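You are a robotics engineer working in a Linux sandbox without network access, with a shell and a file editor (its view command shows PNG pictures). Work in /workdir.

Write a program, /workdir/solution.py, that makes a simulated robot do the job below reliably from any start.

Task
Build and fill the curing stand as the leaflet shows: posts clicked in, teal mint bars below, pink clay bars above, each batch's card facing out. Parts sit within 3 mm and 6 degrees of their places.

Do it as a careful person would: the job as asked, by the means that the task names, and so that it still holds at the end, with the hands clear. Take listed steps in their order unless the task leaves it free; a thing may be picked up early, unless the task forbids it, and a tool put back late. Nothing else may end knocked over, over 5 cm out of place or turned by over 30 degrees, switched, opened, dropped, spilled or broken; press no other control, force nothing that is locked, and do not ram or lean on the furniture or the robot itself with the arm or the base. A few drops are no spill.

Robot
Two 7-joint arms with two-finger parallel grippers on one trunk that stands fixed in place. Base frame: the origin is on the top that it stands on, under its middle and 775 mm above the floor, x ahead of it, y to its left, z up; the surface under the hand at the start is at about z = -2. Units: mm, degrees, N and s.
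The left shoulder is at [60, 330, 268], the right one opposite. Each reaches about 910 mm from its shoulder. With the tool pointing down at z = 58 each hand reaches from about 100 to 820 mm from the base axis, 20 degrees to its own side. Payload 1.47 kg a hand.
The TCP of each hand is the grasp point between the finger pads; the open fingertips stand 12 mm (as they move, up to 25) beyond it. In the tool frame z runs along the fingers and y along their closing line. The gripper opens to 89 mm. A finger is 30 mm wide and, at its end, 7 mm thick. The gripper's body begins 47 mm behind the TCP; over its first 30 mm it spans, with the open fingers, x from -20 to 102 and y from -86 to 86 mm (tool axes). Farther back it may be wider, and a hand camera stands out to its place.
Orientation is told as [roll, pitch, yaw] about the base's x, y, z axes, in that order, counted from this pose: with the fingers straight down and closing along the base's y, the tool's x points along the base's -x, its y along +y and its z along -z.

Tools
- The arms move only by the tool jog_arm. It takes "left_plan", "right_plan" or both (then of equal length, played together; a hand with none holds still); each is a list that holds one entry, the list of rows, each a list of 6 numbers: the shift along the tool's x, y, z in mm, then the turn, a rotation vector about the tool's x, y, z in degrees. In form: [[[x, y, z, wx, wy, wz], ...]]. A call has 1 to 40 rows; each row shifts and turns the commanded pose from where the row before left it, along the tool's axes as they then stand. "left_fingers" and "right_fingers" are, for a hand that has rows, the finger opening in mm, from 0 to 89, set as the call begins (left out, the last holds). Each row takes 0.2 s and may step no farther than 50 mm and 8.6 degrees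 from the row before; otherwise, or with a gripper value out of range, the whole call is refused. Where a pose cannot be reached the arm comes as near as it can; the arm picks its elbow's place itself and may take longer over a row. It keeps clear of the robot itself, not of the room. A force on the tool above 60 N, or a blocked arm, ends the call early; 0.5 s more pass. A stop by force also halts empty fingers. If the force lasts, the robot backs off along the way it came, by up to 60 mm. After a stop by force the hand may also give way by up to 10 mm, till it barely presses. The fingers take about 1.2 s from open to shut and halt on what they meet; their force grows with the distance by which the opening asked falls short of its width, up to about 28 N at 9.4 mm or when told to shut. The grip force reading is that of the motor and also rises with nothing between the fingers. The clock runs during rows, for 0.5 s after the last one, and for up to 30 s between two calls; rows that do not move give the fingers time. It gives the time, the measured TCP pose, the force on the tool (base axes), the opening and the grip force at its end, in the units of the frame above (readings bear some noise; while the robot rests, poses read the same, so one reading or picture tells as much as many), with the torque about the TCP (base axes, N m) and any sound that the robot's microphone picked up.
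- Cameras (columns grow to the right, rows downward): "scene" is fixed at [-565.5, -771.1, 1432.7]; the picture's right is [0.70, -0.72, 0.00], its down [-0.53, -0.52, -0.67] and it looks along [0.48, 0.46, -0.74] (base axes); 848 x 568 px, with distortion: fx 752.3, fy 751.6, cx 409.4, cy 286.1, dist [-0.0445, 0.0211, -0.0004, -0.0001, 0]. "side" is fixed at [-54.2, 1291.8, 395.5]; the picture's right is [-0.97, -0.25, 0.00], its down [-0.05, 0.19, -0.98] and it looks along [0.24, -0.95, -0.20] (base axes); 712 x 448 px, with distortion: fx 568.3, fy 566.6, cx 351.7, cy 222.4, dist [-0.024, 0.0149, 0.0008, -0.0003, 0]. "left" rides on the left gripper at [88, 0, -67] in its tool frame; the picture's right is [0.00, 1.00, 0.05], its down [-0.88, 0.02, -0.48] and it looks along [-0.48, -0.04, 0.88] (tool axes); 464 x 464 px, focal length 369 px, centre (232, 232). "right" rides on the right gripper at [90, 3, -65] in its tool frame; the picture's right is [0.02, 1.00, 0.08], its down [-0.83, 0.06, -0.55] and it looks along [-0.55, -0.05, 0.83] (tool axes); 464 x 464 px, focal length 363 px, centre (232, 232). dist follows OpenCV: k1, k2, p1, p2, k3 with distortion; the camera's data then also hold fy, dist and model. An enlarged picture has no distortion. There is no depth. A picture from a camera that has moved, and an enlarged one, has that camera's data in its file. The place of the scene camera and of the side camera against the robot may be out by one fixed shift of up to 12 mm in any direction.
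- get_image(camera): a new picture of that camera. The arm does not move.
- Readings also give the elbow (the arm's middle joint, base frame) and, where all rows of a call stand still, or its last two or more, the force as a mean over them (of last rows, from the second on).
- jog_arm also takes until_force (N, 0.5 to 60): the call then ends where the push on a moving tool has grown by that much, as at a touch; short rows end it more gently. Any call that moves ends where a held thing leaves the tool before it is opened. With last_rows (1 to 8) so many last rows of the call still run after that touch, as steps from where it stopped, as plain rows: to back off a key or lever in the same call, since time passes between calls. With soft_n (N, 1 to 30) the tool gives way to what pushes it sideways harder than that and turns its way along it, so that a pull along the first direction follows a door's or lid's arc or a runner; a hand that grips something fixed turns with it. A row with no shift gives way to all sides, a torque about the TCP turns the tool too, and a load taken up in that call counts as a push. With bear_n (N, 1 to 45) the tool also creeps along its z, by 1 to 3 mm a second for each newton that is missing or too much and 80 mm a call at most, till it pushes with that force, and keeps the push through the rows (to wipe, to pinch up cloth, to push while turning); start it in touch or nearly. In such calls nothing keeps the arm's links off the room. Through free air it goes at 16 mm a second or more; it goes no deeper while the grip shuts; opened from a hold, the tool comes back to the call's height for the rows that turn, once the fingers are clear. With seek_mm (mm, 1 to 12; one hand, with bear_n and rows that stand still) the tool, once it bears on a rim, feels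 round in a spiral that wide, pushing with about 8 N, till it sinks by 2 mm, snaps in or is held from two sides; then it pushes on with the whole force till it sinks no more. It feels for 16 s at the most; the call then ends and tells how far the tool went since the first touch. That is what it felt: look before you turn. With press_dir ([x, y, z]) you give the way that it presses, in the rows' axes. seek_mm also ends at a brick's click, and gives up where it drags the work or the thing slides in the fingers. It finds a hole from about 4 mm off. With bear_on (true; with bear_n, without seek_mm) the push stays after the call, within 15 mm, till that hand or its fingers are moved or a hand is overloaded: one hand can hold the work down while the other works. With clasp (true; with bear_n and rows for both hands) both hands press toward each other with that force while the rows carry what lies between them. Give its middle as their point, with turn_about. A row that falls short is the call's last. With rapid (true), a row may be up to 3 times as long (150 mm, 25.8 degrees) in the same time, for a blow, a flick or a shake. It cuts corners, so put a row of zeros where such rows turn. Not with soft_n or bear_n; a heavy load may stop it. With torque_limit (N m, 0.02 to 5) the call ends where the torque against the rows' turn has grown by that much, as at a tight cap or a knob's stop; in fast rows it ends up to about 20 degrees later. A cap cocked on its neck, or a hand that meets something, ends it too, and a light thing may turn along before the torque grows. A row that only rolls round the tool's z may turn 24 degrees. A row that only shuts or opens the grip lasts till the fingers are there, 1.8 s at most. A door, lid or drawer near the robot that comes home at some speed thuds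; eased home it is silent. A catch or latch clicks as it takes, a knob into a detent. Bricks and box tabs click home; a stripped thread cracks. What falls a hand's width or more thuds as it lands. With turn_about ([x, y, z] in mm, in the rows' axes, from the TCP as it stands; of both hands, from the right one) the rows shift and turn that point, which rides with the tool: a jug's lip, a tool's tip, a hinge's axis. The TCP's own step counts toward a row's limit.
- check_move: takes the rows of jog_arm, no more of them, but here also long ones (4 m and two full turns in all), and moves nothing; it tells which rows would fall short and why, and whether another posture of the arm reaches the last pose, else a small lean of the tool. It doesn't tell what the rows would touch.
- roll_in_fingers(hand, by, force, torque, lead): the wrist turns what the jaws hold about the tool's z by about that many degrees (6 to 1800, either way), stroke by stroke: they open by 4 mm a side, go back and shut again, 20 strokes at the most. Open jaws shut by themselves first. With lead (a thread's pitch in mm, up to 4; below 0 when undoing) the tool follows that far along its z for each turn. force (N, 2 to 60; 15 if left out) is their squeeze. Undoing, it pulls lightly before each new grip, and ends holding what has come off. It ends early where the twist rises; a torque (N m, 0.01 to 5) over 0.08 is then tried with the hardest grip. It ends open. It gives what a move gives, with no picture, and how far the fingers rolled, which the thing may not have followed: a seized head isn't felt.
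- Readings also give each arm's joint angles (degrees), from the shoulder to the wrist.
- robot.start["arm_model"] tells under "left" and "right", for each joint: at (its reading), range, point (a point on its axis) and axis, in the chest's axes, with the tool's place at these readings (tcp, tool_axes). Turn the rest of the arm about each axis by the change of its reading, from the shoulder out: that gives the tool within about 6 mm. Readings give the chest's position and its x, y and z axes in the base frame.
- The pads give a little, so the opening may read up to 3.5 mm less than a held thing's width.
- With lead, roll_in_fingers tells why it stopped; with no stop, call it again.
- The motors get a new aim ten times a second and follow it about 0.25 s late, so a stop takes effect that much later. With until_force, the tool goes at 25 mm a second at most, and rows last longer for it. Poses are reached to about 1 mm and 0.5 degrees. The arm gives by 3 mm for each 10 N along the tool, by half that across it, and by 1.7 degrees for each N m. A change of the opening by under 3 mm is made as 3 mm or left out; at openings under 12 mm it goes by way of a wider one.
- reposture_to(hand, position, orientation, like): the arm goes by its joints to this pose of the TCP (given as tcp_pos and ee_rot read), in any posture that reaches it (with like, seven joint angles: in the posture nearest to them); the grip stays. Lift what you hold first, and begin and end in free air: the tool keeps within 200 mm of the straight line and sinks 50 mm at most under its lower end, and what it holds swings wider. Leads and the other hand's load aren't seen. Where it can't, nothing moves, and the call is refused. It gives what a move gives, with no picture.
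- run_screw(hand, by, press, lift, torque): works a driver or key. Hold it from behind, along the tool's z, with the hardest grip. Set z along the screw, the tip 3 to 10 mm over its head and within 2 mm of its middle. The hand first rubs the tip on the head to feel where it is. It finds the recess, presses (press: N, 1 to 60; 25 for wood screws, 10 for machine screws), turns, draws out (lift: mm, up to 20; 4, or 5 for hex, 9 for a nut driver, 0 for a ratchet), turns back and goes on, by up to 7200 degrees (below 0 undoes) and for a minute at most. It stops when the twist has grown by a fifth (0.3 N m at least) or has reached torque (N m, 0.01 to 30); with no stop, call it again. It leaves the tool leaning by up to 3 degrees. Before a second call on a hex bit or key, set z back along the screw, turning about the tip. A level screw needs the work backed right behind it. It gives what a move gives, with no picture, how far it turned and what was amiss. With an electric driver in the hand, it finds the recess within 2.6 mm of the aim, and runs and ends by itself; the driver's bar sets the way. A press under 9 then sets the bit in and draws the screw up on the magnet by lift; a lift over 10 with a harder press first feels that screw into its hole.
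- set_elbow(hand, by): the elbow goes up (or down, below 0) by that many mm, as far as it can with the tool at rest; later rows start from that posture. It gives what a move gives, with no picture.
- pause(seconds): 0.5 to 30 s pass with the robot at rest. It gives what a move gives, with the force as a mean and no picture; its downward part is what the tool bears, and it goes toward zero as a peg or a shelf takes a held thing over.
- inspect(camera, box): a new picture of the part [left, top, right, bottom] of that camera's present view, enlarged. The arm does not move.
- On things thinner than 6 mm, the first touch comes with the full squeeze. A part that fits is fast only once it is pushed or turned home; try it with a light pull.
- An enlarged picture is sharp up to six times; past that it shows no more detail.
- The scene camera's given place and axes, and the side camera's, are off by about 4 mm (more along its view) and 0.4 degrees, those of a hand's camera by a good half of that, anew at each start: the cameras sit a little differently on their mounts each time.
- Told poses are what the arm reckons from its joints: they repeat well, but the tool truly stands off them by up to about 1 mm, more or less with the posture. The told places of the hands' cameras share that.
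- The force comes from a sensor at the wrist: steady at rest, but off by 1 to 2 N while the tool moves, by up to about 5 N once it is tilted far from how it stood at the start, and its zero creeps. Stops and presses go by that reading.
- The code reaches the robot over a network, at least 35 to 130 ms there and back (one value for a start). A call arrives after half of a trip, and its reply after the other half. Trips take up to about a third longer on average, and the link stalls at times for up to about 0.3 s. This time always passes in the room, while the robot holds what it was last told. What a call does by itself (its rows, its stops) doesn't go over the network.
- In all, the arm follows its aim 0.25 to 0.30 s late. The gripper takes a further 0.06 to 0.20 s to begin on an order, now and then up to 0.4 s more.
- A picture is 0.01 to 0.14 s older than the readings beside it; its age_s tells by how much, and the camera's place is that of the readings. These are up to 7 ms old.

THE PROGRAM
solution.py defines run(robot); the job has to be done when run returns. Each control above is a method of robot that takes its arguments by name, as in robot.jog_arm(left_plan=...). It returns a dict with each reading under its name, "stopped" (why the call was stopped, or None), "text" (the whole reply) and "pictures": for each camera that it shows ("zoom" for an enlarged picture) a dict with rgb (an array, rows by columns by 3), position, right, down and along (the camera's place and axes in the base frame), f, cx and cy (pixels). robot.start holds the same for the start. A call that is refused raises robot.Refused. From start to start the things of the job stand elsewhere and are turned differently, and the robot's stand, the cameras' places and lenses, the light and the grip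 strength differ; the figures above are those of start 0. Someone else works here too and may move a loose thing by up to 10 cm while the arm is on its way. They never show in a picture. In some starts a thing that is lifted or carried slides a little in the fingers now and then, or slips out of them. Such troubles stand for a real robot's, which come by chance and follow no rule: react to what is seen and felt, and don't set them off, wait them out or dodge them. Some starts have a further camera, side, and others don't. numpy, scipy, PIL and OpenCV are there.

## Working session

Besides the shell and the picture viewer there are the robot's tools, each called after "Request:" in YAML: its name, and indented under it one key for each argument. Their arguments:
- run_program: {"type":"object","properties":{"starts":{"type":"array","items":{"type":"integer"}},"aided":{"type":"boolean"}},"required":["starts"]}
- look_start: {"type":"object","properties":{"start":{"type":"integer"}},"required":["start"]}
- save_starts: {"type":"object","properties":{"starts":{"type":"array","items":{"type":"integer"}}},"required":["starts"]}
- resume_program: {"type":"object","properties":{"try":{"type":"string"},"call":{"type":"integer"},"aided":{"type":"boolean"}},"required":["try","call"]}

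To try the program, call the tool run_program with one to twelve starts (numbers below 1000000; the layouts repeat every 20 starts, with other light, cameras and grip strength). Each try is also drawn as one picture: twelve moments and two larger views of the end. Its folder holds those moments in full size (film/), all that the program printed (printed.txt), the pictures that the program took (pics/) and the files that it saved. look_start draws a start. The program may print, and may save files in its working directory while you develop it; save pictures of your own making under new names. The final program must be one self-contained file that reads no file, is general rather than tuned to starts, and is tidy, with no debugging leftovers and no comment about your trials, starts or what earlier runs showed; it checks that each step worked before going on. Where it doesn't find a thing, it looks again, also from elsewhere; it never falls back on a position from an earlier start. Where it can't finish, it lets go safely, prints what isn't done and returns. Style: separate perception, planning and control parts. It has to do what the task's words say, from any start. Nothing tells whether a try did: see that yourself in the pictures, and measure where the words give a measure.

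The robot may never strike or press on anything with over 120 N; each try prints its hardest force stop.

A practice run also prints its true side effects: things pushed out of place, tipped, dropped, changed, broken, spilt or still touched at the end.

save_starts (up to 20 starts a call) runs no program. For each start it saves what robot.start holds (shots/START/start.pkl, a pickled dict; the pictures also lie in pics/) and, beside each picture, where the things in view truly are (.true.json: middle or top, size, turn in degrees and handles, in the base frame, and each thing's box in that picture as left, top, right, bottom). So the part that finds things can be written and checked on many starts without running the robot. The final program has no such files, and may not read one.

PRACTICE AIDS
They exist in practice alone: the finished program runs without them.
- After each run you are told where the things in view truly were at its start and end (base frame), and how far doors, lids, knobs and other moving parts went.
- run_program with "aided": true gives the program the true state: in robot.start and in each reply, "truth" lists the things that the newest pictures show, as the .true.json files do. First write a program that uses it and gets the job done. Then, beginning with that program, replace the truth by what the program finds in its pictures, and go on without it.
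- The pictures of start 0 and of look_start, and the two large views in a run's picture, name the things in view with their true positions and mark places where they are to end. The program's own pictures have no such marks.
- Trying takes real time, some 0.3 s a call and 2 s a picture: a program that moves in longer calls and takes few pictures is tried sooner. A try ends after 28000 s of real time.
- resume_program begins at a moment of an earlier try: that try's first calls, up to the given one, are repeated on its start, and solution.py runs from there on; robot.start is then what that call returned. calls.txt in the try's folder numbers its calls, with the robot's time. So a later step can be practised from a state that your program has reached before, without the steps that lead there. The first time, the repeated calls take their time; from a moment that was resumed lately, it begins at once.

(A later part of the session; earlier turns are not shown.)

View /workdir/v/a.png

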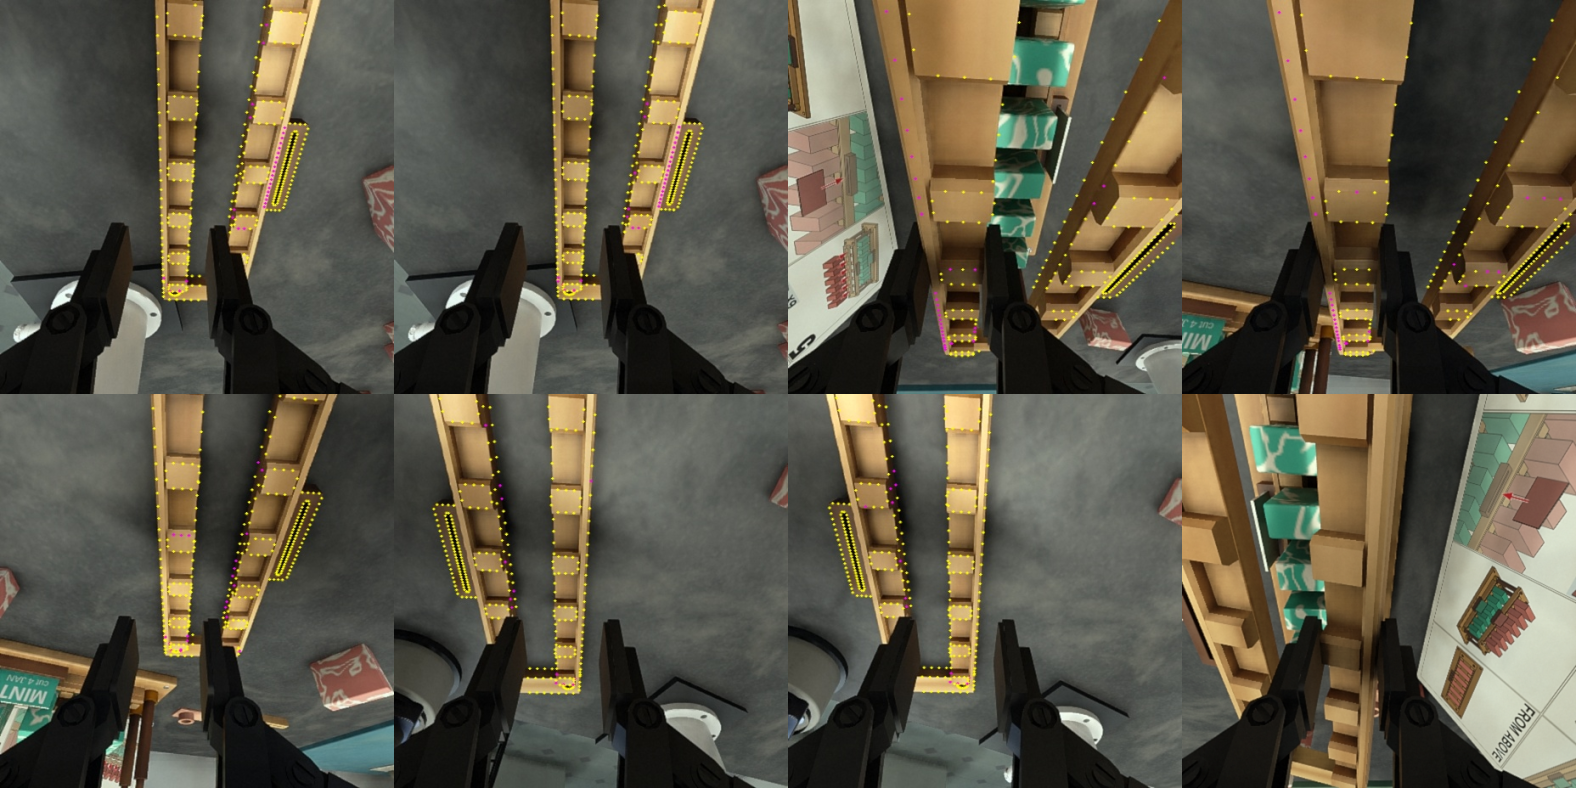

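View /workdir/runs/038_start49/film.png

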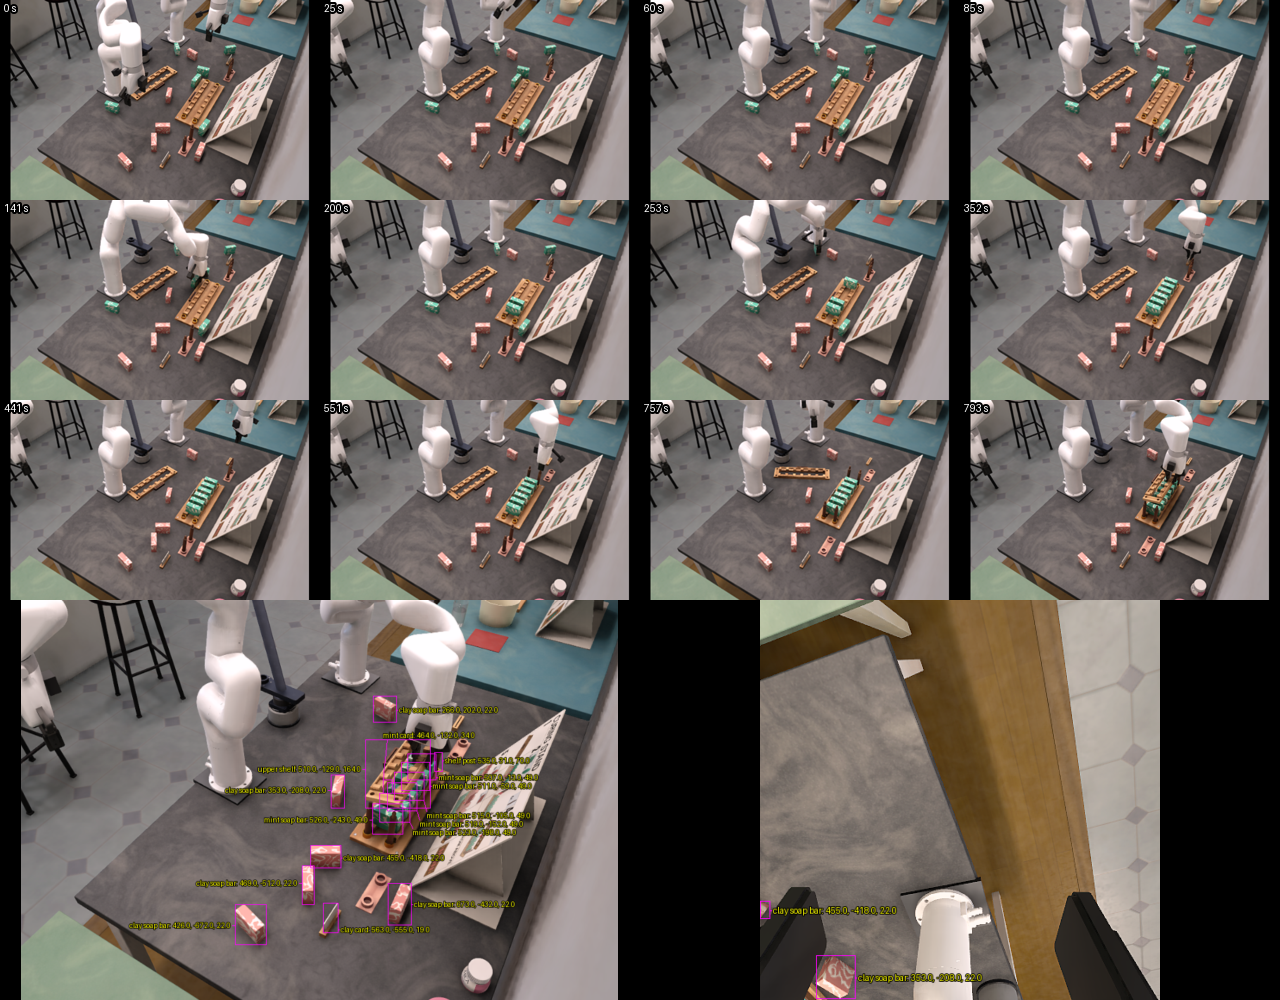

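```bash
cd /workdir && sed -n 1,75p src/30_view.py; cat runs/038_start49/pics/509_left.json | head -c 600
```

```text
# ======================================================================================
# Perception: pictures
# ======================================================================================

def camera_pose(picture):
    left, _, right = np.linalg.svd(np.c_[picture["right"], picture["down"], picture["along"]])
    pose = shift(*picture["position"])
    pose[:3, :3] = left @ right
    return pose


@dataclass(eq=False)
class Mount:
    """Where a camera is told to sit on its hand, and the correction found for that."""
    told: np.ndarray = field(default_factory=lambda: np.eye(4))
    correction: np.ndarray = field(default_factory=lambda: np.eye(4))

    @property
    def pose(self):
        return self.told @ self.correction


class View:
    """A picture without distortion, with its camera and the parts of the robot that it shows."""

    def __init__(self, picture, robot_balls, mount=None, opening=None):
        self.focal = np.array([picture["f"], picture.get("fy", picture["f"])], float)
        self.centre = np.array([picture["cx"], picture["cy"]]) - 0.5
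        self.rgb = np.ascontiguousarray(picture["rgb"], np.uint8)
        if np.any(picture.get("dist", 0)):
            self.rgb = cv2.undistort(self.rgb, self.lens, np.array(picture["dist"], float))
        self.size = np.array(self.rgb.shape[1::-1])
        self.told = camera_pose(picture)
        self.mount = mount or Mount()
        self.opening = opening
        self.robot_balls = robot_balls

    @property
    def lens(self):
        return np.c_[np.diag([*self.focal, 0.0])[:, :2], [*self.centre, 1.0]]

    @property
    def on_hand(self):
        return self.opening is not None

    @property
    def pose(self):
        return self.told @ self.mount.correction

    @property
    def eye(self):
        return origin(self.pose)

    @property
    def tool(self):
        return self.told @ inverse(self.mount.told)

    @property
    def matrix(self):
        """From points in the base frame to pixels, both homogeneous."""
        return self.lens @ inverse(self.pose)[:3]

    def project(self, points):
        local = apply(inverse(self.pose), points)
        return local[..., :2] / np.maximum(local[..., 2:], 1e-3) * self.focal + self.centre

    def rays(self, pixels):
        flat = (np.asarray(pixels, float) - self.centre) / self.focal
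        return unit(np.concatenate([flat, np.ones_like(flat[..., :1])], -1) @ self.pose[:3, :3].T)

    def on_level(self, pixels, height):
        rays = self.rays(pixels)
        return self.eye + rays * (height - self.eye[2]) / np.minimum(rays[..., 2:], -1e-3)

    def pixels_per_mm(self, point):
{"position": [546.8, -36.3, 263.8], "right": [0.9896, 0.1409, 0.0265], "down": [0.1027, -0.8256, 0.5548], "along": [0.1002, -0.5465, -0.8315], "f": 297.9, "cx": 232.0, "cy": 232.0, "age_s": 0.025}
```

```bash
cd /workdir && wc -l src/*.py && cat mk.sh && cat src/22_parts.py
```

```text
    18 src/00_head.py
   128 src/10_geometry.py
    50 src/20_robot_model.py
    85 src/21_chain.py
   355 src/22_parts.py
   139 src/30_view.py
    62 src/31_colours.py
   193 src/32_fit.py
   216 src/33_search.py
   155 src/34_scene.py
    31 src/40_seats.py
   168 src/50_space.py
   242 src/52_transfer.py
   151 src/54_stroke.py
   192 src/60_arm.py
   175 src/62_pilot.py
   101 src/64_fitting.py
   276 src/70_job.py
  2737 total
#!/bin/sh
# mk.sh [tail [state.pkl [experiment.py]]]
cd /workdir; cat src/*.py ${1:+dev/$1} > solution.py
[ -n "$2" ] && [ "$2" != "-" ] && python3 -c "
import zlib,base64
print('RESUME =',base64.b64encode(zlib.compress(open('$2','rb').read())))" >> solution.py
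[ -n "$3" ] && cat dev/$3 >> solution.py
python3 -c "import solution"
@dataclass
class Edges:
    """Points on edges. On an outline, outward leads away from the part; elsewhere it is zero."""
    points: np.ndarray
    tangents: np.ndarray
    outward: np.ndarray

    @classmethod
    def join(cls, pieces):
        return cls(*(np.concatenate(column) for column in zip(*(vars(piece).values() for piece in pieces))))

    @classmethod
    def line(cls, start, end, outward=(0, 0, 0), spacing=4.0):
        count = max(2, round(np.linalg.norm(end - start) / spacing))
        points = start + (end - start) * (np.arange(count)[:, None] + 0.8) / (count + 0.6)
        return cls(points, np.tile(unit(end - start), (count, 1)), np.tile(outward, (count, 1)))

    @classmethod
    def circle(cls, centre, radius, count=20):
        angles = np.arange(count) * 2 * np.pi / count
        spokes = np.c_[np.cos(angles), np.sin(angles), np.zeros(count)]
        return cls(centre + radius * spokes, np.cross(EZ, spokes), 0 * spokes)

    @classmethod
    def top_of(cls, box, spacing=4.0):
        corners = box.corners()[[1, 3, 7, 5]]
        return cls.join([cls.line(corners[i - 1], corners[i], spacing=spacing) for i in range(4)])

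    @classmethod
    def of_box(cls, box, eye, rounding=0.0, spacing=4.0, creases=True):
        """The edges that an eye sees of a cuboid with rounded edges."""
        eye, half, pieces = apply(inverse(box.pose), eye), box.size / 2 - rounding, []
        for along, first, second in ((EX, EY, EZ), (EY, EZ, EX), (EZ, EX, EY)):
            for a, b in itertools.product((first, -first), (second, -second)):
                middle = (a + b) * half
                faces_seen = sum((eye - middle) @ face > rounding for face in (a, b))
                outward = unit(np.cross(along, eye - middle)) * (faces_seen == 1)
                outward *= np.sign(outward @ (a + b))
                if faces_seen == 1 or (faces_seen == 2 and creases):
                    middle = middle + rounding * (outward if faces_seen == 1 else unit(a + b))
                    ends = apply(box.pose, [middle - along * half, middle + along * half])
                    pieces.append(cls.line(*ends, box.pose[:3, :3] @ outward, spacing))
        return cls.join(pieces)


def lattice(xs, ys, zs):
    return np.array(list(itertools.product(xs, ys, zs)), float)


@dataclass
class Pinch:
    """A way to hold a part: where the fingertips meet it and along which line they close.

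    The part is so wide there, and it reaches so far below that point.
    """
    point: np.ndarray
    axis: np.ndarray
    width: float
    cost: float
    below: float = np.inf


class Shape:
    """A part as it is drawn, stretched by the scale that is measured on the stand."""
    SOLIDS = []
    PERCH, HEADROOM = 0.0, 90.0
    RESTING = np.array([8.0, 8.0, 0.7, 0.1, 0.1, 10.0])
    SYMMETRIES = LOOKALIKES = [np.eye(4)]
    FREE_STANCES = []

    def __init__(self, scale):
        self.scale = scale
        self.boxes = [self.box(*corners) for corners in self.SOLIDS]

    def box(self, low, high):
        return Box.spanning(np.eye(4), low * self.scale, high * self.scale)

    def circle(self, centre, radius, count=20):
        return Edges.circle(centre * self.scale, radius * self.scale[0], count)

    @cached_property
    def probes(self):
        """Points just inside and just outside of the part."""
        inside = np.concatenate([box.grown(-3.0).surface(22) for box in self.boxes])
        outside = np.concatenate([box.grown(4.0).surface(30) for box in self.boxes])
        return inside, outside[np.min([box.distance(outside) for box in self.boxes], 0) > 3.9]

    def lifted(self, pose):
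        """The pose that a part at this one has once the fingers have shut on it."""
        return pose

    def underside(self, pose):
        return min(apply(pose, box.corners())[:, 2].min() for box in self.boxes)


class Bar(Shape):
    """A soap bar on its long edge, with x across its thickness."""
    HEIGHT = 55.0
    SOLIDS = [((-12.5, -35, -HEIGHT / 2), (12.5, 35, HEIGHT / 2))]
    SYMMETRIES = [np.eye(4), turn(x=180), turn(y=180), turn(z=180)]
    STANCES = [(stance, range(0, 180, 9)) for stance in (np.eye(4), turn(y=90), turn(x=90))]
    FREE_STANCES = [(stance, range(0, 180, 30)) for stance in (np.eye(4), turn(x=90), turn(y=90))]

    def edges(self, eye):
        return Edges.of_box(self.boxes[0], eye, rounding=2.0)

    def pinches(self, up):
        size = self.boxes[0].size
        for axis, width in zip(np.eye(3), size):
            aside = unit(np.cross(up, axis))
            farthest, half_height = max(abs(aside) @ size / 2 - 15, 9), abs(up) @ size / 2
            for along, rise in itertools.product((0, farthest, -farthest), (0, half_height - 15)):
                yield Pinch(along * aside + rise * up, axis, width, abs(along) / 12 + rise / 12, half_height + rise)


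class Post(Shape):
    """A round post, from its shoulder down, with the pin above."""
    RADIUS, LENGTH, PIN_RADIUS, PIN_LENGTH = 8.0, 100.0, 4.8, 19.0
    SOLIDS = [((-7.2, -7.2, -LENGTH), (7.2, 7.2, 0)), ((-4.3, -4.3, 0), (4.3, 4.3, PIN_LENGTH))]
    SYMMETRIES = [turn(z=angle) for angle in range(0, 360, 30)]
    CUP = np.array([(-20, -20, 0), (20, 20, 16)])
    PERCH, HEADROOM = 4.0, 160.0
    STANCES = [(np.eye(4), [0])] + [(turn(y=lean), range(0, 360, step)) for lean, step in ((9, 30), (18, 12), (26, 12), (90, 6))]
    FREE_STANCES = [(np.eye(4), [0]), (turn(y=90), range(0, 360, 90))]

    def edges(self, eye):
        across = unit(np.cross(eye, EZ))
        pieces = [self.circle((0, 0, 0), self.RADIUS), self.circle((0, 0, self.PIN_LENGTH), 2.8, 10),
                  self.circle((0, 0, 1.2 - self.LENGTH), self.RADIUS)]
        for side in (across, -across):
            for radius, low, high in ((self.RADIUS, -self.LENGTH, 0), (self.PIN_RADIUS, 0, 15.7)):
                ends = (radius * side + np.outer([low, high], EZ)) * self.scale
                pieces.append(Edges.line(*ends, side))
        return Edges.join(pieces)

    def pinches(self, up):
        first, across, radius = unit(np.cross(EZ, up + 1e-6 * EX)), up * [1, 1, 0], self.RADIUS * self.scale[0]
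        lean = max(np.linalg.norm(across), 0.1)
        for angle, down in itertools.product(range(0, 180, 15), (27, 45, 63)):
            yield Pinch(-down * EZ - (radius - 2.5) * across, apply(turn(z=angle), first), 2 * radius,
                        down / 18 - 1.5, radius / lean - radius + 2.5)

    @cached_property
    def screens(self):
        return [Box(box.pose, box.size * [0.85, 0.85, 1]) for box in self.boxes]

    @cached_property
    def probes(self):
        heights = np.arange(-80, 0, 15)
        around = np.r_[lattice((-13, 13), [0], heights), lattice([0], (-13, 13), heights), lattice((-9, 9), (-9, 9), [14, 27])]
        return lattice([0], [0], np.arange(-82, 15, 8)) * self.scale, around * self.scale


class Card(Shape):
    """A card above the middle of its lower edge, printed on the side toward -y."""
    WIDTH, HEIGHT = 60.0, 42.0
    SOLIDS = [((-WIDTH / 2, -1.05, 0), (WIDTH / 2, 1.05, HEIGHT))]
    RESTING = np.array([1.0, 0.5, 0.7, 4.0, 0.3, 0.4])
    STANCES = [(np.eye(4), range(0, 180, 3))]
    LOOKALIKES = [turn_about(pivot, x=lean) for pivot in [HEIGHT * EZ] for lean in (0, 20, -20)]
    FLIPS = [(0, 0, 0), (0, 0, 180)]
    COLOURED = lattice(range(-24, 25, 3), [-1], range(18, 36, 3))

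    def edges(self, eye):
        edges = Edges.of_box(self.boxes[0], eye, spacing=3.0)
        return Edges(edges.points, edges.tangents, 0 * edges.outward)

    def pinches(self, up):
        for bite, cost in ((13, 0.0), (9, 1.5)):
            yield Pinch((self.HEIGHT * self.scale[2] - bite) * EZ, EY, self.boxes[0].size[1], cost)

    @cached_property
    def probes(self):
        along = np.arange(-26, 27, 4)
        beside = np.r_[lattice(along[::2], (-8, 8), [self.HEIGHT]), lattice((-42, -37, 37, 42), [0], [self.HEIGHT])]
        return lattice(along, [0], [self.HEIGHT]) * self.scale, beside * self.scale


class WaitingCard(Card):
    """A card in the block that it waits in."""
    SOLIDS = Card.SOLIDS + [((-36, -8, -4), (36, 8, 10))]
    RESTING = np.array([8.0, 8.0, 0.7, 3.0, 0.1, 10.0])
    LOOKALIKES = Shape.LOOKALIKES

    def edges(self, eye):
        return Edges.join([super().edges(eye), Edges.top_of(self.boxes[1])])

    @cached_property
    def block_walls(self):
        return [self.box((-36, side * 1.8, -4), (36, side * 8, 10)) for side in (1, -1)]


class LyingCard(Card):
    """A card that has fallen over. Its lower half has less white print on the colour."""
    RESTING, LOOKALIKES = Shape.RESTING, Shape.LOOKALIKES
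    STANCES = [(turn(x=lean), range(0, span, 6)) for lean, span in ((90, 180), (68, 360))]
    FLIPS = Card.FLIPS + [(180, 0, 0), (0, 180, 0)]
    COLOURED = lattice(range(-24, 25, 2), [-1], range(6, 20, 2))
    RISE, BITE = 32.0, 13.0

    def edges(self, eye):
        return Edges.of_box(self.boxes[0], eye, spacing=3.0, creases=False)

    def lifted(self, pose):
        """One finger raises the upper edge and takes it along a little."""
        side = np.sign(pose[2, 1])
        flat = level_pose(origin(pose) + 17.3 * EZ, heading(pose[:3, 0])) @ turn(x=90 * side) @ shift(z=-20.5)
        return flat @ turn_about((self.HEIGHT * self.scale[2] - self.BITE) * EZ, x=-self.RISE * side)

    def pinches(self, up):
        """At an upper corner, which has to overhang the table."""
        width, thickness, height = self.boxes[0].size
        for side, covered in itertools.product((1, -1), range(12, 25)):
            yield Pinch(np.array([side * ((width + PAD_WIDTH) / 2 - covered), 0, height - self.BITE]), EY, thickness,
                        (24 - covered) / 3)

    @cached_property
    def probes(self):
        rim = np.r_[lattice((-35, 35), [0], (5, 21, 37)), lattice((-24, -8, 8, 24), [0], (-5, 47))]
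        return lattice(np.linspace(-26, 26, 5), [0], np.linspace(4, 38, 4)) * self.scale, rim * self.scale


class Rack(Shape):
    """Two rails with six pockets, and a card holder at the front, toward -y."""
    POCKET_FLOOR, POCKET_DEPTH = 12.0, 9.0
    SLOT_FLOOR, SLOT_MOUTH, SLOT_LINE, SLOT_LENGTH = 4.0, 14.0, -50.0, 61.6
    POCKETS = np.arange(-110.0, 111.0, 44.0)
    CORNERS = lattice((-150, 150), (30, -30), [0])
    SOLIDS = [((-138, 18, 0), (138, 42, 21)), ((-138, -42, 0), (138, -18, 21)), ((-36, -58, 0), (36, -42, 14))]

    @cached_property
    def dividers(self):
        return [self.box((max(x - 6.7, -136.1), side * 18, 12), (min(x + 6.7, 136.1), side * 35.8, 21.15))
                for x in np.arange(-132, 133, 44) for side in (1, -1)]

    @cached_property
    def fences(self):
        return [self.box((-138, side * 37.2, 12), (138, side * 40.5, 20.2)) for side in (1, -1)]

    @cached_property
    def rails(self):
        return [self.box((-138, side * 18, 0), (138, side * 42, 12)) for side in (1, -1)]

    @cached_property
    def slot(self):
        return self.box((-self.SLOT_LENGTH / 2, self.SLOT_LINE - 1.8, self.SLOT_FLOOR),
                        (self.SLOT_LENGTH / 2, self.SLOT_LINE + 1.8, self.SLOT_MOUTH))

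    @cached_property
    def screens(self):
        holder = [self.box((-36, self.SLOT_LINE + side * 1.8, 0), (36, self.SLOT_LINE + side * 8, 14)) for side in (1, -1)]
        return self.dividers + self.fences + self.rails + holder + self.boxes[3:]

    @cached_property
    def marks(self):
        return Edges.join([Edges.top_of(box, 6.0) for box in self.dividers] + [Edges.top_of(self.boxes[2])]
                          + [Edges.top_of(self.slot, 2.5)])


class Shelf(Rack):
    """The upper shelf, above the middle of its underside."""
    SOLIDS = Rack.SOLIDS + [((side * 138, -42, 0), (side * 163, 42, 12)) for side in (1, -1)]
    HEADROOM = 30.0
    LOOKALIKES = [np.eye(4), turn(z=180)]
    STANCES = [(np.eye(4), range(0, 180, 3))]
    FREE_STANCES = [(np.eye(4), range(0, 360, 30))]

    def edges(self, eye):
        holes = [self.circle(corner + 12 * EZ, 5.5, 16) for corner in self.CORNERS]
        frame = [Edges.of_box(box, eye, spacing=9.0) for box in self.rails + self.boxes[3:]]
        return Edges.join([self.marks] + holes + frame)

    def pinches(self, up):
        for middle, width, cost in ((30, 24, 0.0), (-38, 40, 1.5)):
            yield Pinch(np.array([0, middle * self.scale[1], 4.0]), EY, width * self.scale[1], cost)

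    @cached_property
    def probes(self):
        inside = np.r_[lattice(np.linspace(-132, 132, 9), (-35, -25, 25, 35), [10]), lattice((-150, 150), (-12, 12), [10])]
        outside = np.r_[lattice((-125, -90, -55, 55, 90, 125), (-52, -7, 7, 52), [10]), lattice((-172, 172), (-25, 0, 25), [10])]
        return inside * self.scale, outside * self.scale


class Base(Rack):
    """The lower rack, above the middle of the board that is screwed to the table."""
    THICKNESS, SOCKET_DEPTH = 14.0, 14.0
    SOLIDS = Rack.SOLIDS + [((-175, -68, -THICKNESS), (175, 68, 0))]

    def edges(self, eye):
        rings = [self.circle(corner + self.SOCKET_DEPTH * EZ, radius, 24) for corner in self.CORNERS for radius in (11.8, 9.7)]
        screws = [self.circle(spot, 3.6, 12) for spot in lattice((-163, 163), (-57, 57), [0.7])]
        board = Edges.of_box(self.boxes[3], eye, rounding=2.5, spacing=7.0, creases=False)
        return Edges.join([self.marks, board] + rings + screws)

    @cached_property
    def probes(self):
        outside = np.r_[lattice(np.arange(-160, 161, 40), (-75, 75), [-7]), lattice((-182, 182), np.arange(-60, 61, 20), [-7])]
        return lattice(np.linspace(-169, 169, 6), (-63, 0, 63), [-2]) * self.scale, outside * self.scale


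class Brink:
    """An edge of the table top, with x leading off it."""
    boxes = []

    def edges(self, eye):
        return Edges.line(-300 * EY, 300 * EY, EX, 8.0)


class Fingertips:
    """The edges of the fingers that their own camera sees, in the tool frame."""
    LINES = [((-11, 0, -1.5), (11, 0, -1.5), 1.5), ((-14.3, 0, -4), (-14.3, 0, -28), 2.0),
             ((14.4, 2.8, -0.6), (14.4, 5.3, -0.6), 0.3), ((9, 12.6, -9), (9, 12.6, -28), 4.0)]
    boxes = []

    def __init__(self, opening):
        self.corner = np.array([0, opening / 2, fingertip_depth(opening)])

    def edges(self, eye):
        return Edges.join([Edges.line((self.corner + start) * side, (self.corner + end) * side, spacing=spacing)
                           for start, end, spacing in self.LINES for side in ((1, 1, 1), (1, -1, 1))])


@dataclass(eq=False)
class Thing:
    """A part at its place. Its colour is one of those that Colours knows."""
    name: str
    shape: Shape
    colour: str
    pose: np.ndarray = None

    @property
    def boxes(self):
        return [box.moved(self.pose) for box in self.shape.boxes]

    @property
    def screens(self):
        """The cuboids that hide what lies behind the thing."""
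        return [box.moved(self.pose) for box in getattr(self.shape, "screens", self.shape.boxes)]

    @property
    def position(self):
        return origin(self.pose)

    @property
    def lifted(self):
        return self.shape.lifted(self.pose)

    @property
    def middle(self):
        return origin(self.boxes[0].pose)

    def at(self, pose):
        return Thing(self.name, self.shape, self.colour, pose)
```

```bash
cd /workdir && cat src/30_view.py src/32_fit.py
```

```text
# ======================================================================================
# Perception: pictures
# ======================================================================================

def camera_pose(picture):
    left, _, right = np.linalg.svd(np.c_[picture["right"], picture["down"], picture["along"]])
    pose = shift(*picture["position"])
    pose[:3, :3] = left @ right
    return pose


@dataclass(eq=False)
class Mount:
    """Where a camera is told to sit on its hand, and the correction found for that."""
    told: np.ndarray = field(default_factory=lambda: np.eye(4))
    correction: np.ndarray = field(default_factory=lambda: np.eye(4))

    @property
    def pose(self):
        return self.told @ self.correction


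class View:
    """A picture without distortion, with its camera and the parts of the robot that it shows."""

    def __init__(self, picture, robot_balls, mount=None, opening=None):
        self.focal = np.array([picture["f"], picture.get("fy", picture["f"])], float)
        self.centre = np.array([picture["cx"], picture["cy"]]) - 0.5
        self.rgb = np.ascontiguousarray(picture["rgb"], np.uint8)
        if np.any(picture.get("dist", 0)):
            self.rgb = cv2.undistort(self.rgb, self.lens, np.array(picture["dist"], float))
        self.size = np.array(self.rgb.shape[1::-1])
        self.told = camera_pose(picture)
        self.mount = mount or Mount()
        self.opening = opening
        self.robot_balls = robot_balls

    @property
    def lens(self):
        return np.c_[np.diag([*self.focal, 0.0])[:, :2], [*self.centre, 1.0]]

    @property
    def on_hand(self):
        return self.opening is not None

    @property
    def pose(self):
        return self.told @ self.mount.correction

    @property
    def eye(self):
        return origin(self.pose)

    @property
    def tool(self):
        return self.told @ inverse(self.mount.told)

    @property
    def matrix(self):
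        """From points in the base frame to pixels, both homogeneous."""
        return self.lens @ inverse(self.pose)[:3]

    def project(self, points):
        local = apply(inverse(self.pose), points)
        return local[..., :2] / np.maximum(local[..., 2:], 1e-3) * self.focal + self.centre

    def rays(self, pixels):
        flat = (np.asarray(pixels, float) - self.centre) / self.focal
        return unit(np.concatenate([flat, np.ones_like(flat[..., :1])], -1) @ self.pose[:3, :3].T)

    def on_level(self, pixels, height):
        rays = self.rays(pixels)
        return self.eye + rays * (height - self.eye[2]) / np.minimum(rays[..., 2:], -1e-3)

    def pixels_per_mm(self, point):
        return self.focal[0] / max(apply(inverse(self.pose), point)[2], 1.0)

    def sample(self, image, pixels):
        """Values of an image at pixel positions of any shape; zero outside."""
        flat = np.clip(pixels, -9, 9999).astype(np.float32).reshape(-1, 2)
        padded = np.resize(flat, (-(-max(len(flat), 1) // 1024), 1024, 2))
        values = cv2.remap(image, padded, None, cv2.INTER_LINEAR)
        return values.reshape(-1, *image.shape[2:])[:len(flat)].reshape(pixels.shape[:-1] + image.shape[2:])

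    def paint(self, canvas, points, value=1):
        """Fills the outline of the convex body that has these points."""
        local = apply(inverse(self.pose), points)
        front, behind = local[local[:, 2] >= 15], local[local[:, 2] < 15]
        if len(front) and len(behind):
            share = (front[:, None, 2:] - 15) / (front[:, None, 2:] - behind[:, 2:])
            front = np.r_[front, (front[:, None] + share * (behind - front[:, None])).reshape(-1, 3)]
        if len(front):
            pixels = front[:, :2] / front[:, 2:] * self.focal + self.centre
            cv2.fillConvexPoly(canvas, cv2.convexHull(np.round(pixels * 8).astype(np.int32)), value, shift=3)
        return canvas

    def cover(self, boxes):
        """Which pixels the boxes cover."""
        canvas = np.zeros(self.rgb.shape[:2], np.uint8)
        for box in boxes:
            self.paint(canvas, box.corners())
        return canvas

    @cached_property
    def clear(self):
        """One where the picture does not show the robot."""
        own = finger_boxes(self.opening) + hand_boxes(self.opening)[-2:] if self.on_hand else []
        robot = self.cover([box.grown(1.0).moved(self.tool) for box in own])
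        for ball in self.robot_balls:
            if np.linalg.norm(ball[:3] - self.eye) > 1.2 * ball[3]:
                self.paint(robot, ball[:3] + 1.15 * ball[3] * BALL_POINTS)
        robot[[0, -1]] = robot[:, [0, -1]] = 1
        return (1 - robot).astype(np.float32)

    def shows(self, points):
        return self.sample(self.clear, self.project(points)) > 0.99

    @cached_property
    def smooth(self):
        return cv2.GaussianBlur(self.rgb.astype(np.float32), (0, 0), 0.9)

    @cached_property
    def colours(self):
        return Colours(self.rgb, self.clear)


BALL_POINTS = unit([step for step in itertools.product((-1, 0, 1), repeat=3) if any(step)])


def hidden(eye, points, boxes):
    """Which points lie behind or inside one of the boxes, seen from the eye."""
    poses, halves = stack_boxes(boxes)
    starts = np.einsum("ki,kij->jk", eye - poses[:, :3, 3], poses[:, :3, :3])[..., None]
    ways = poses[:, :3, :3].transpose(2, 0, 1) @ (points - eye).T + 1e-9
    low, high = (-halves.T[..., None] - starts) / ways, (halves.T[..., None] - starts) / ways
    enter, leave = np.minimum(low, high).max(0), np.maximum(low, high).min(0)
    return ((enter < leave) & (enter < 1) & (leave > 0)).any(0)


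# ======================================================================================
# Perception: fitting shapes to the edges in pictures
# ======================================================================================

SCATTER = np.r_[np.zeros((1, 6)), np.random.default_rng(0).normal(size=(250, 6))]
SETTLED = np.array([1.5, 1.5, 1.0, 2.0, 2.0, 2.0])
ASKEW = np.array([8.0, 8.0, 1.5, 3.0, 3.0, 10.0])
LOOSE = np.array([8.0, 8.0, 8.0, 12.0, 12.0, 12.0])
STEADY = np.array([0.8, 0.3, 0.8, 0.3, 0.8, 0.3])
SAGGED = np.array([0.8, 0.3, 2.0, 0.3, 0.8, 0.3])
SLID = np.array([8.0, 0.3, 8.0, 0.3, 15.0, 0.3])
FAR_SLIDES = [(x, 0, z, 0, pitch, 0) for x, z, pitch in itertools.product((-16, 0, 16), (0, 12), (-50, -25, 0, 25, 50))]


class Matches:
    """The steps in a picture that lie near the edges of a thing, with their distances in mm."""

    def __init__(self, view, thing, reach, screens=()):
        edges = thing.shape.edges(apply(inverse(thing.pose), view.eye))
        points = apply(thing.pose, edges.points)
        tangents, outward = (vectors @ thing.pose[:3, :3].T for vectors in (edges.tangents, edges.outward))
        normals = unit(np.cross(tangents, points - view.eye))
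        normals[(normals * outward).sum(1) < 0] *= -1
        seen = view.shows(points) & view.shows(points + 1.5 * normals)
        seen[seen] = ~hidden(view.eye, points[seen], [box.grown(-0.9) for box in thing.screens] + list(screens))
        self.view, self.points, self.normals, self.outline = view, points[seen], normals[seen], outward[seen].any(1)
        self.importance = 0.25 + 0.75 * self.outline
        self.pixels = view.project(self.points)
        across = view.project(self.points + self.normals) - self.pixels
        self.pixel_size = 1 / np.maximum(np.linalg.norm(across, axis=1), 1e-3)
        self.offsets, self.strengths = self.steps(unit(across), reach, thing.colour)

    def steps(self, across, reach, colour):
        count = int(np.clip(reach / self.pixel_size.min(initial=9), 3, 45)) + 3
        ticks = np.arange(-count, count + 1)
        lines = self.pixels[:, None] + ticks[:, None] * across[:, None]
        values = self.view.sample(self.view.smooth, lines)
        slope = np.linalg.norm(values[:, 2:] - values[:, :-2], axis=2)[:, 1:-1]
        before, here, after = slope[:, :-2], slope[:, 1:-1], slope[:, 2:]
        peaks = (here > before) & (here >= after)
        offsets = ticks[3:-3] + peaks * 0.5 * (before - after) / np.minimum(before - 2 * here + after, -1e-6)
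        strengths = ramp(here, 5, 25)
        if self.outline.any():
            inside = self.view.sample(getattr(self.view.colours, colour), lines[self.outline])
            strengths[self.outline] *= 0.08 + 0.92 * ramp(inside[:, :-6] - inside[:, 6:], 0.05, 0.5)
        return offsets * self.pixel_size[:, None], strengths * peaks

    def targets(self, moved, blur):
        """For points that have moved by so much: the step that each is drawn to, and how surely."""
        blur = np.maximum(blur, 0.7 * self.pixel_size)[:, None]
        weights = self.strengths * np.exp(-0.5 * ((self.offsets - moved[:, None]) / blur) ** 2)
        total = weights.sum(1) + 1e-9
        targets = (weights * self.offsets).sum(1) / total
        doubt = (weights * ((self.offsets - targets[:, None]) / blur) ** 2).sum(1) / total
        return targets, total / (total + 0.25), doubt

    def agreement(self):
        """For each point, from 0 to 1, how well a step lies right on it."""
        return np.minimum(self.targets(np.zeros(len(self.points)), 0.6)[1] / 0.75, 1)

    def merit(self, moved, blur):
        """For each column of moves, how many points come to lie near a step."""
        width = max(blur / np.median(self.pixel_size), 1.0)
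        near = ndimage.gaussian_filter1d(self.strengths, width, axis=1, mode="constant") * 2.5 * width
        cells = np.rint(moved / self.pixel_size[:, None]).astype(int) + near.shape[1] // 2
        near = np.take_along_axis(np.pad(near, ((0, 0), (1, 1))), np.clip(cells + 1, 0, near.shape[1] + 1), 1)
        return self.importance @ (near / (near + 0.5))

    def levers(self, frame):
        """How far each point moves across its edge for each of the six nudges of a frame."""
        twists = np.radians(np.cross(self.points - origin(frame), self.normals))
        return np.c_[self.normals @ frame[:3, :3], twists @ frame[:3, :3]]


def solve_matches(matches, levers, spread, pull, reach, guess=0.0):
    """The change of the unknowns that lays the edges on the steps, with pull expected within spread.

    An outline may look a little wide or narrow in each picture, which is solved for as well.
    """
    count = len(spread)
    rows = [np.c_[lever, np.outer(match.outline * match.pixel_size, swell)]
            for match, lever, swell in zip(matches, levers, np.eye(len(matches)))]
    stiffness = 1 / np.r_[spread, np.full(len(matches), 0.35)] ** 2
    pull, change = np.r_[pull, np.zeros(len(matches))], np.zeros(len(stiffness))
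    change[:count] = guess
    for blur in np.geomspace(reach / 2, reach / 6, 5):
        normal, drive = np.diag(stiffness), stiffness * pull
        for match, row in zip(matches, rows):
            target, trust, doubt = match.targets(row @ change, blur)
            trust = trust / (1 + 12 * doubt)
            weight = trust * min(1, 40 / (trust.sum() + 1)) / (0.15 ** 2 + (0.4 * match.pixel_size) ** 2)
            normal, drive = normal + row.T @ (weight[:, None] * row), drive + row.T @ (weight * target)
        change = np.linalg.solve(normal, drive)
    return change[:count]


def fit(thing, views, spread, frame=None, reaches=(6.0, 3.0, 1.5), screens=()):
    """The thing moved onto its edges in the views. It may be off by about spread along and about the frame's axes."""
    frame = levelled(thing.pose) if frame is None else frame
    start, moved = inverse(frame) @ thing.pose, np.zeros(6)
    for reach in reaches:
        matches = [match for match in (Matches(view, thing, reach, screens) for view in views) if len(match.points)]
        levers, guess = [match.levers(frame @ shift(*moved[:3])) for match in matches], np.zeros(6)
        if matches and reach == reaches[0]:
            extent = np.minimum(spread, 0.5 * reach / np.maximum(abs(np.concatenate(levers)).max(0), 1e-3))
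            for share in (1.0, 0.4):
                trials = guess + share * SCATTER * extent
                merits = sum(match.merit(lever @ trials.T, share * reach / 5) for match, lever in zip(matches, levers))
                guess = trials[np.argmax(merits * (1 - 0.01 * ((trials / spread) ** 2).sum(1)))]
            reach = reach / 2
        moved += solve_matches(matches, levers, spread, -moved, reach, guess)
        thing = thing.at(frame @ nudge(moved) @ start)
    return thing


def support(thing, views, screens=()):
    """The share of the thing's edges in sight that the views confirm; outlines count most."""
    matches = [Matches(view, thing, 1.5, screens) for view in views]
    return sum(match.importance @ match.agreement() for match in matches) / (3 + sum(match.importance.sum() for match in matches))


def best_fit(thing, views, screens, spreads, frame=None):
    """The support and the fit nearest to the guess, unless one from a wider search does clearly better."""
    rating, best = -1.0, thing
    for spread, reaches in itertools.product(spreads, ((6.0, 3.0, 1.5), (14.0, 7.0, 3.0, 1.5))):
        if rating < 0.85:
            other = fit(thing, views, spread, frame, reaches, screens)
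            other_rating = support(other, views, screens)
            if other_rating > rating + 0.08:
                rating, best = other_rating, other
    return rating, best


def fit_in_hand(thing, view, screens, pads):
    """A held thing as the view shows it. It may have sagged or turned between the pads; a card shows too little for that."""
    def attempt(start, step, spread, reaches, doubt):
        fitted = fit(start.at(pads @ nudge(step) @ inverse(pads) @ start.pose), [view], spread, pads, reaches, screens)
        return support(fitted, [view], screens) - doubt, fitted

    def best():
        return max(attempts, key=lambda entry: entry[0])

    attempts = [attempt(thing, np.zeros(6), STEADY, (6.0, 3.0, 1.5), 0.0)]
    if not isinstance(thing.shape, Card):
        down = np.r_[unit(-pads[2, :3] * [1, 0, 1]), 0, 0, 0]
        attempts += [attempt(thing, sag * down, SAGGED, (4.0, 1.5), 0.02 + sag / 400) for sag in range(4, 21, 4)]
        attempts += [attempt(best()[1], np.zeros(6), SLID, reaches, 0.08) for reaches in ((6.0, 3.0, 1.5), (14.0, 7.0, 3.0, 1.5))]
        if best()[0] < 0.5:
            attempts += [attempt(thing, step, SLID, (10.0, 5.0, 3.0, 1.5), 0.15) for step in FAR_SLIDES]
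    return best()[1]


def staying(thing, views, screens):
    """The support for the thing being still at its place."""
    return support(fit(thing, views, SETTLED, None, (3.0, 1.5), screens), views, screens)


def in_sight(thing, view, screens):
    """The share of the thing's edges that the view would show."""
    return len(Matches(view, thing, 1.5, screens).points) / len(thing.shape.edges(apply(inverse(thing.pose), view.eye)).points)


def presence(thing, views):
    """From 1, where the views show the thing's colour at its place, to -1 for bare table."""
    points = apply(thing.pose, thing.shape.probes[0])
    return np.mean([view.sample(view.colours.evidence(thing.colour) * view.clear, view.project(points)) for view in views])


def calibrate(base, views, fingertips, reaches):
    """Finds place and scale of the base and corrects the cameras' mounts.

    The views show the base. The fingertips are pairs of a view and the fingers in it.
    """
    mounts = list(dict.fromkeys(view.mount for view, _ in fingertips))
    spread = np.r_[20, 20, 20, 0.03, 0.03, 5, 0.1, 0.1, np.tile([2.0, 2.0, 3.5, 0.25, 0.25, 0.25], len(mounts)),
                   np.full(3 * len(views), 0.5)]
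    for reach in reaches:
        matches = [Matches(view, thing, reach) for view, thing in [(view, base) for view in views] + fingertips]
        levers = []
        for match, chosen in zip(matches, np.eye(len(matches), len(views))):
            stretch = apply(inverse(base.pose), match.points) * (match.normals @ base.pose[:3, :3]) / base.shape.scale
            of_base = np.c_[match.levers(base.pose), stretch[:, :2].sum(1), stretch[:, 2]] * chosen.sum()
            of_mounts = [-match.levers(match.view.pose) * (mount is match.view.mount) for mount in mounts]
            levers.append(np.hstack([of_base, *of_mounts, np.kron(chosen, match.normals)]))
        pull = np.concatenate([step_between(base.pose, levelled(base.pose)), 1 - base.shape.scale[1:],
                               *(step_between(mount.correction, np.eye(4)) for mount in mounts), np.zeros(3 * len(views))])
        change = solve_matches(matches, levers, spread, pull, reach)
        base = Thing(base.name, Base(base.shape.scale + change[[6, 6, 7]]), base.colour, base.pose @ nudge(change))
        for index, mount in enumerate(mounts):
            mount.correction = mount.correction @ nudge(change[8 + 6 * index:])
    return base.at(levelled(base.pose))
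```

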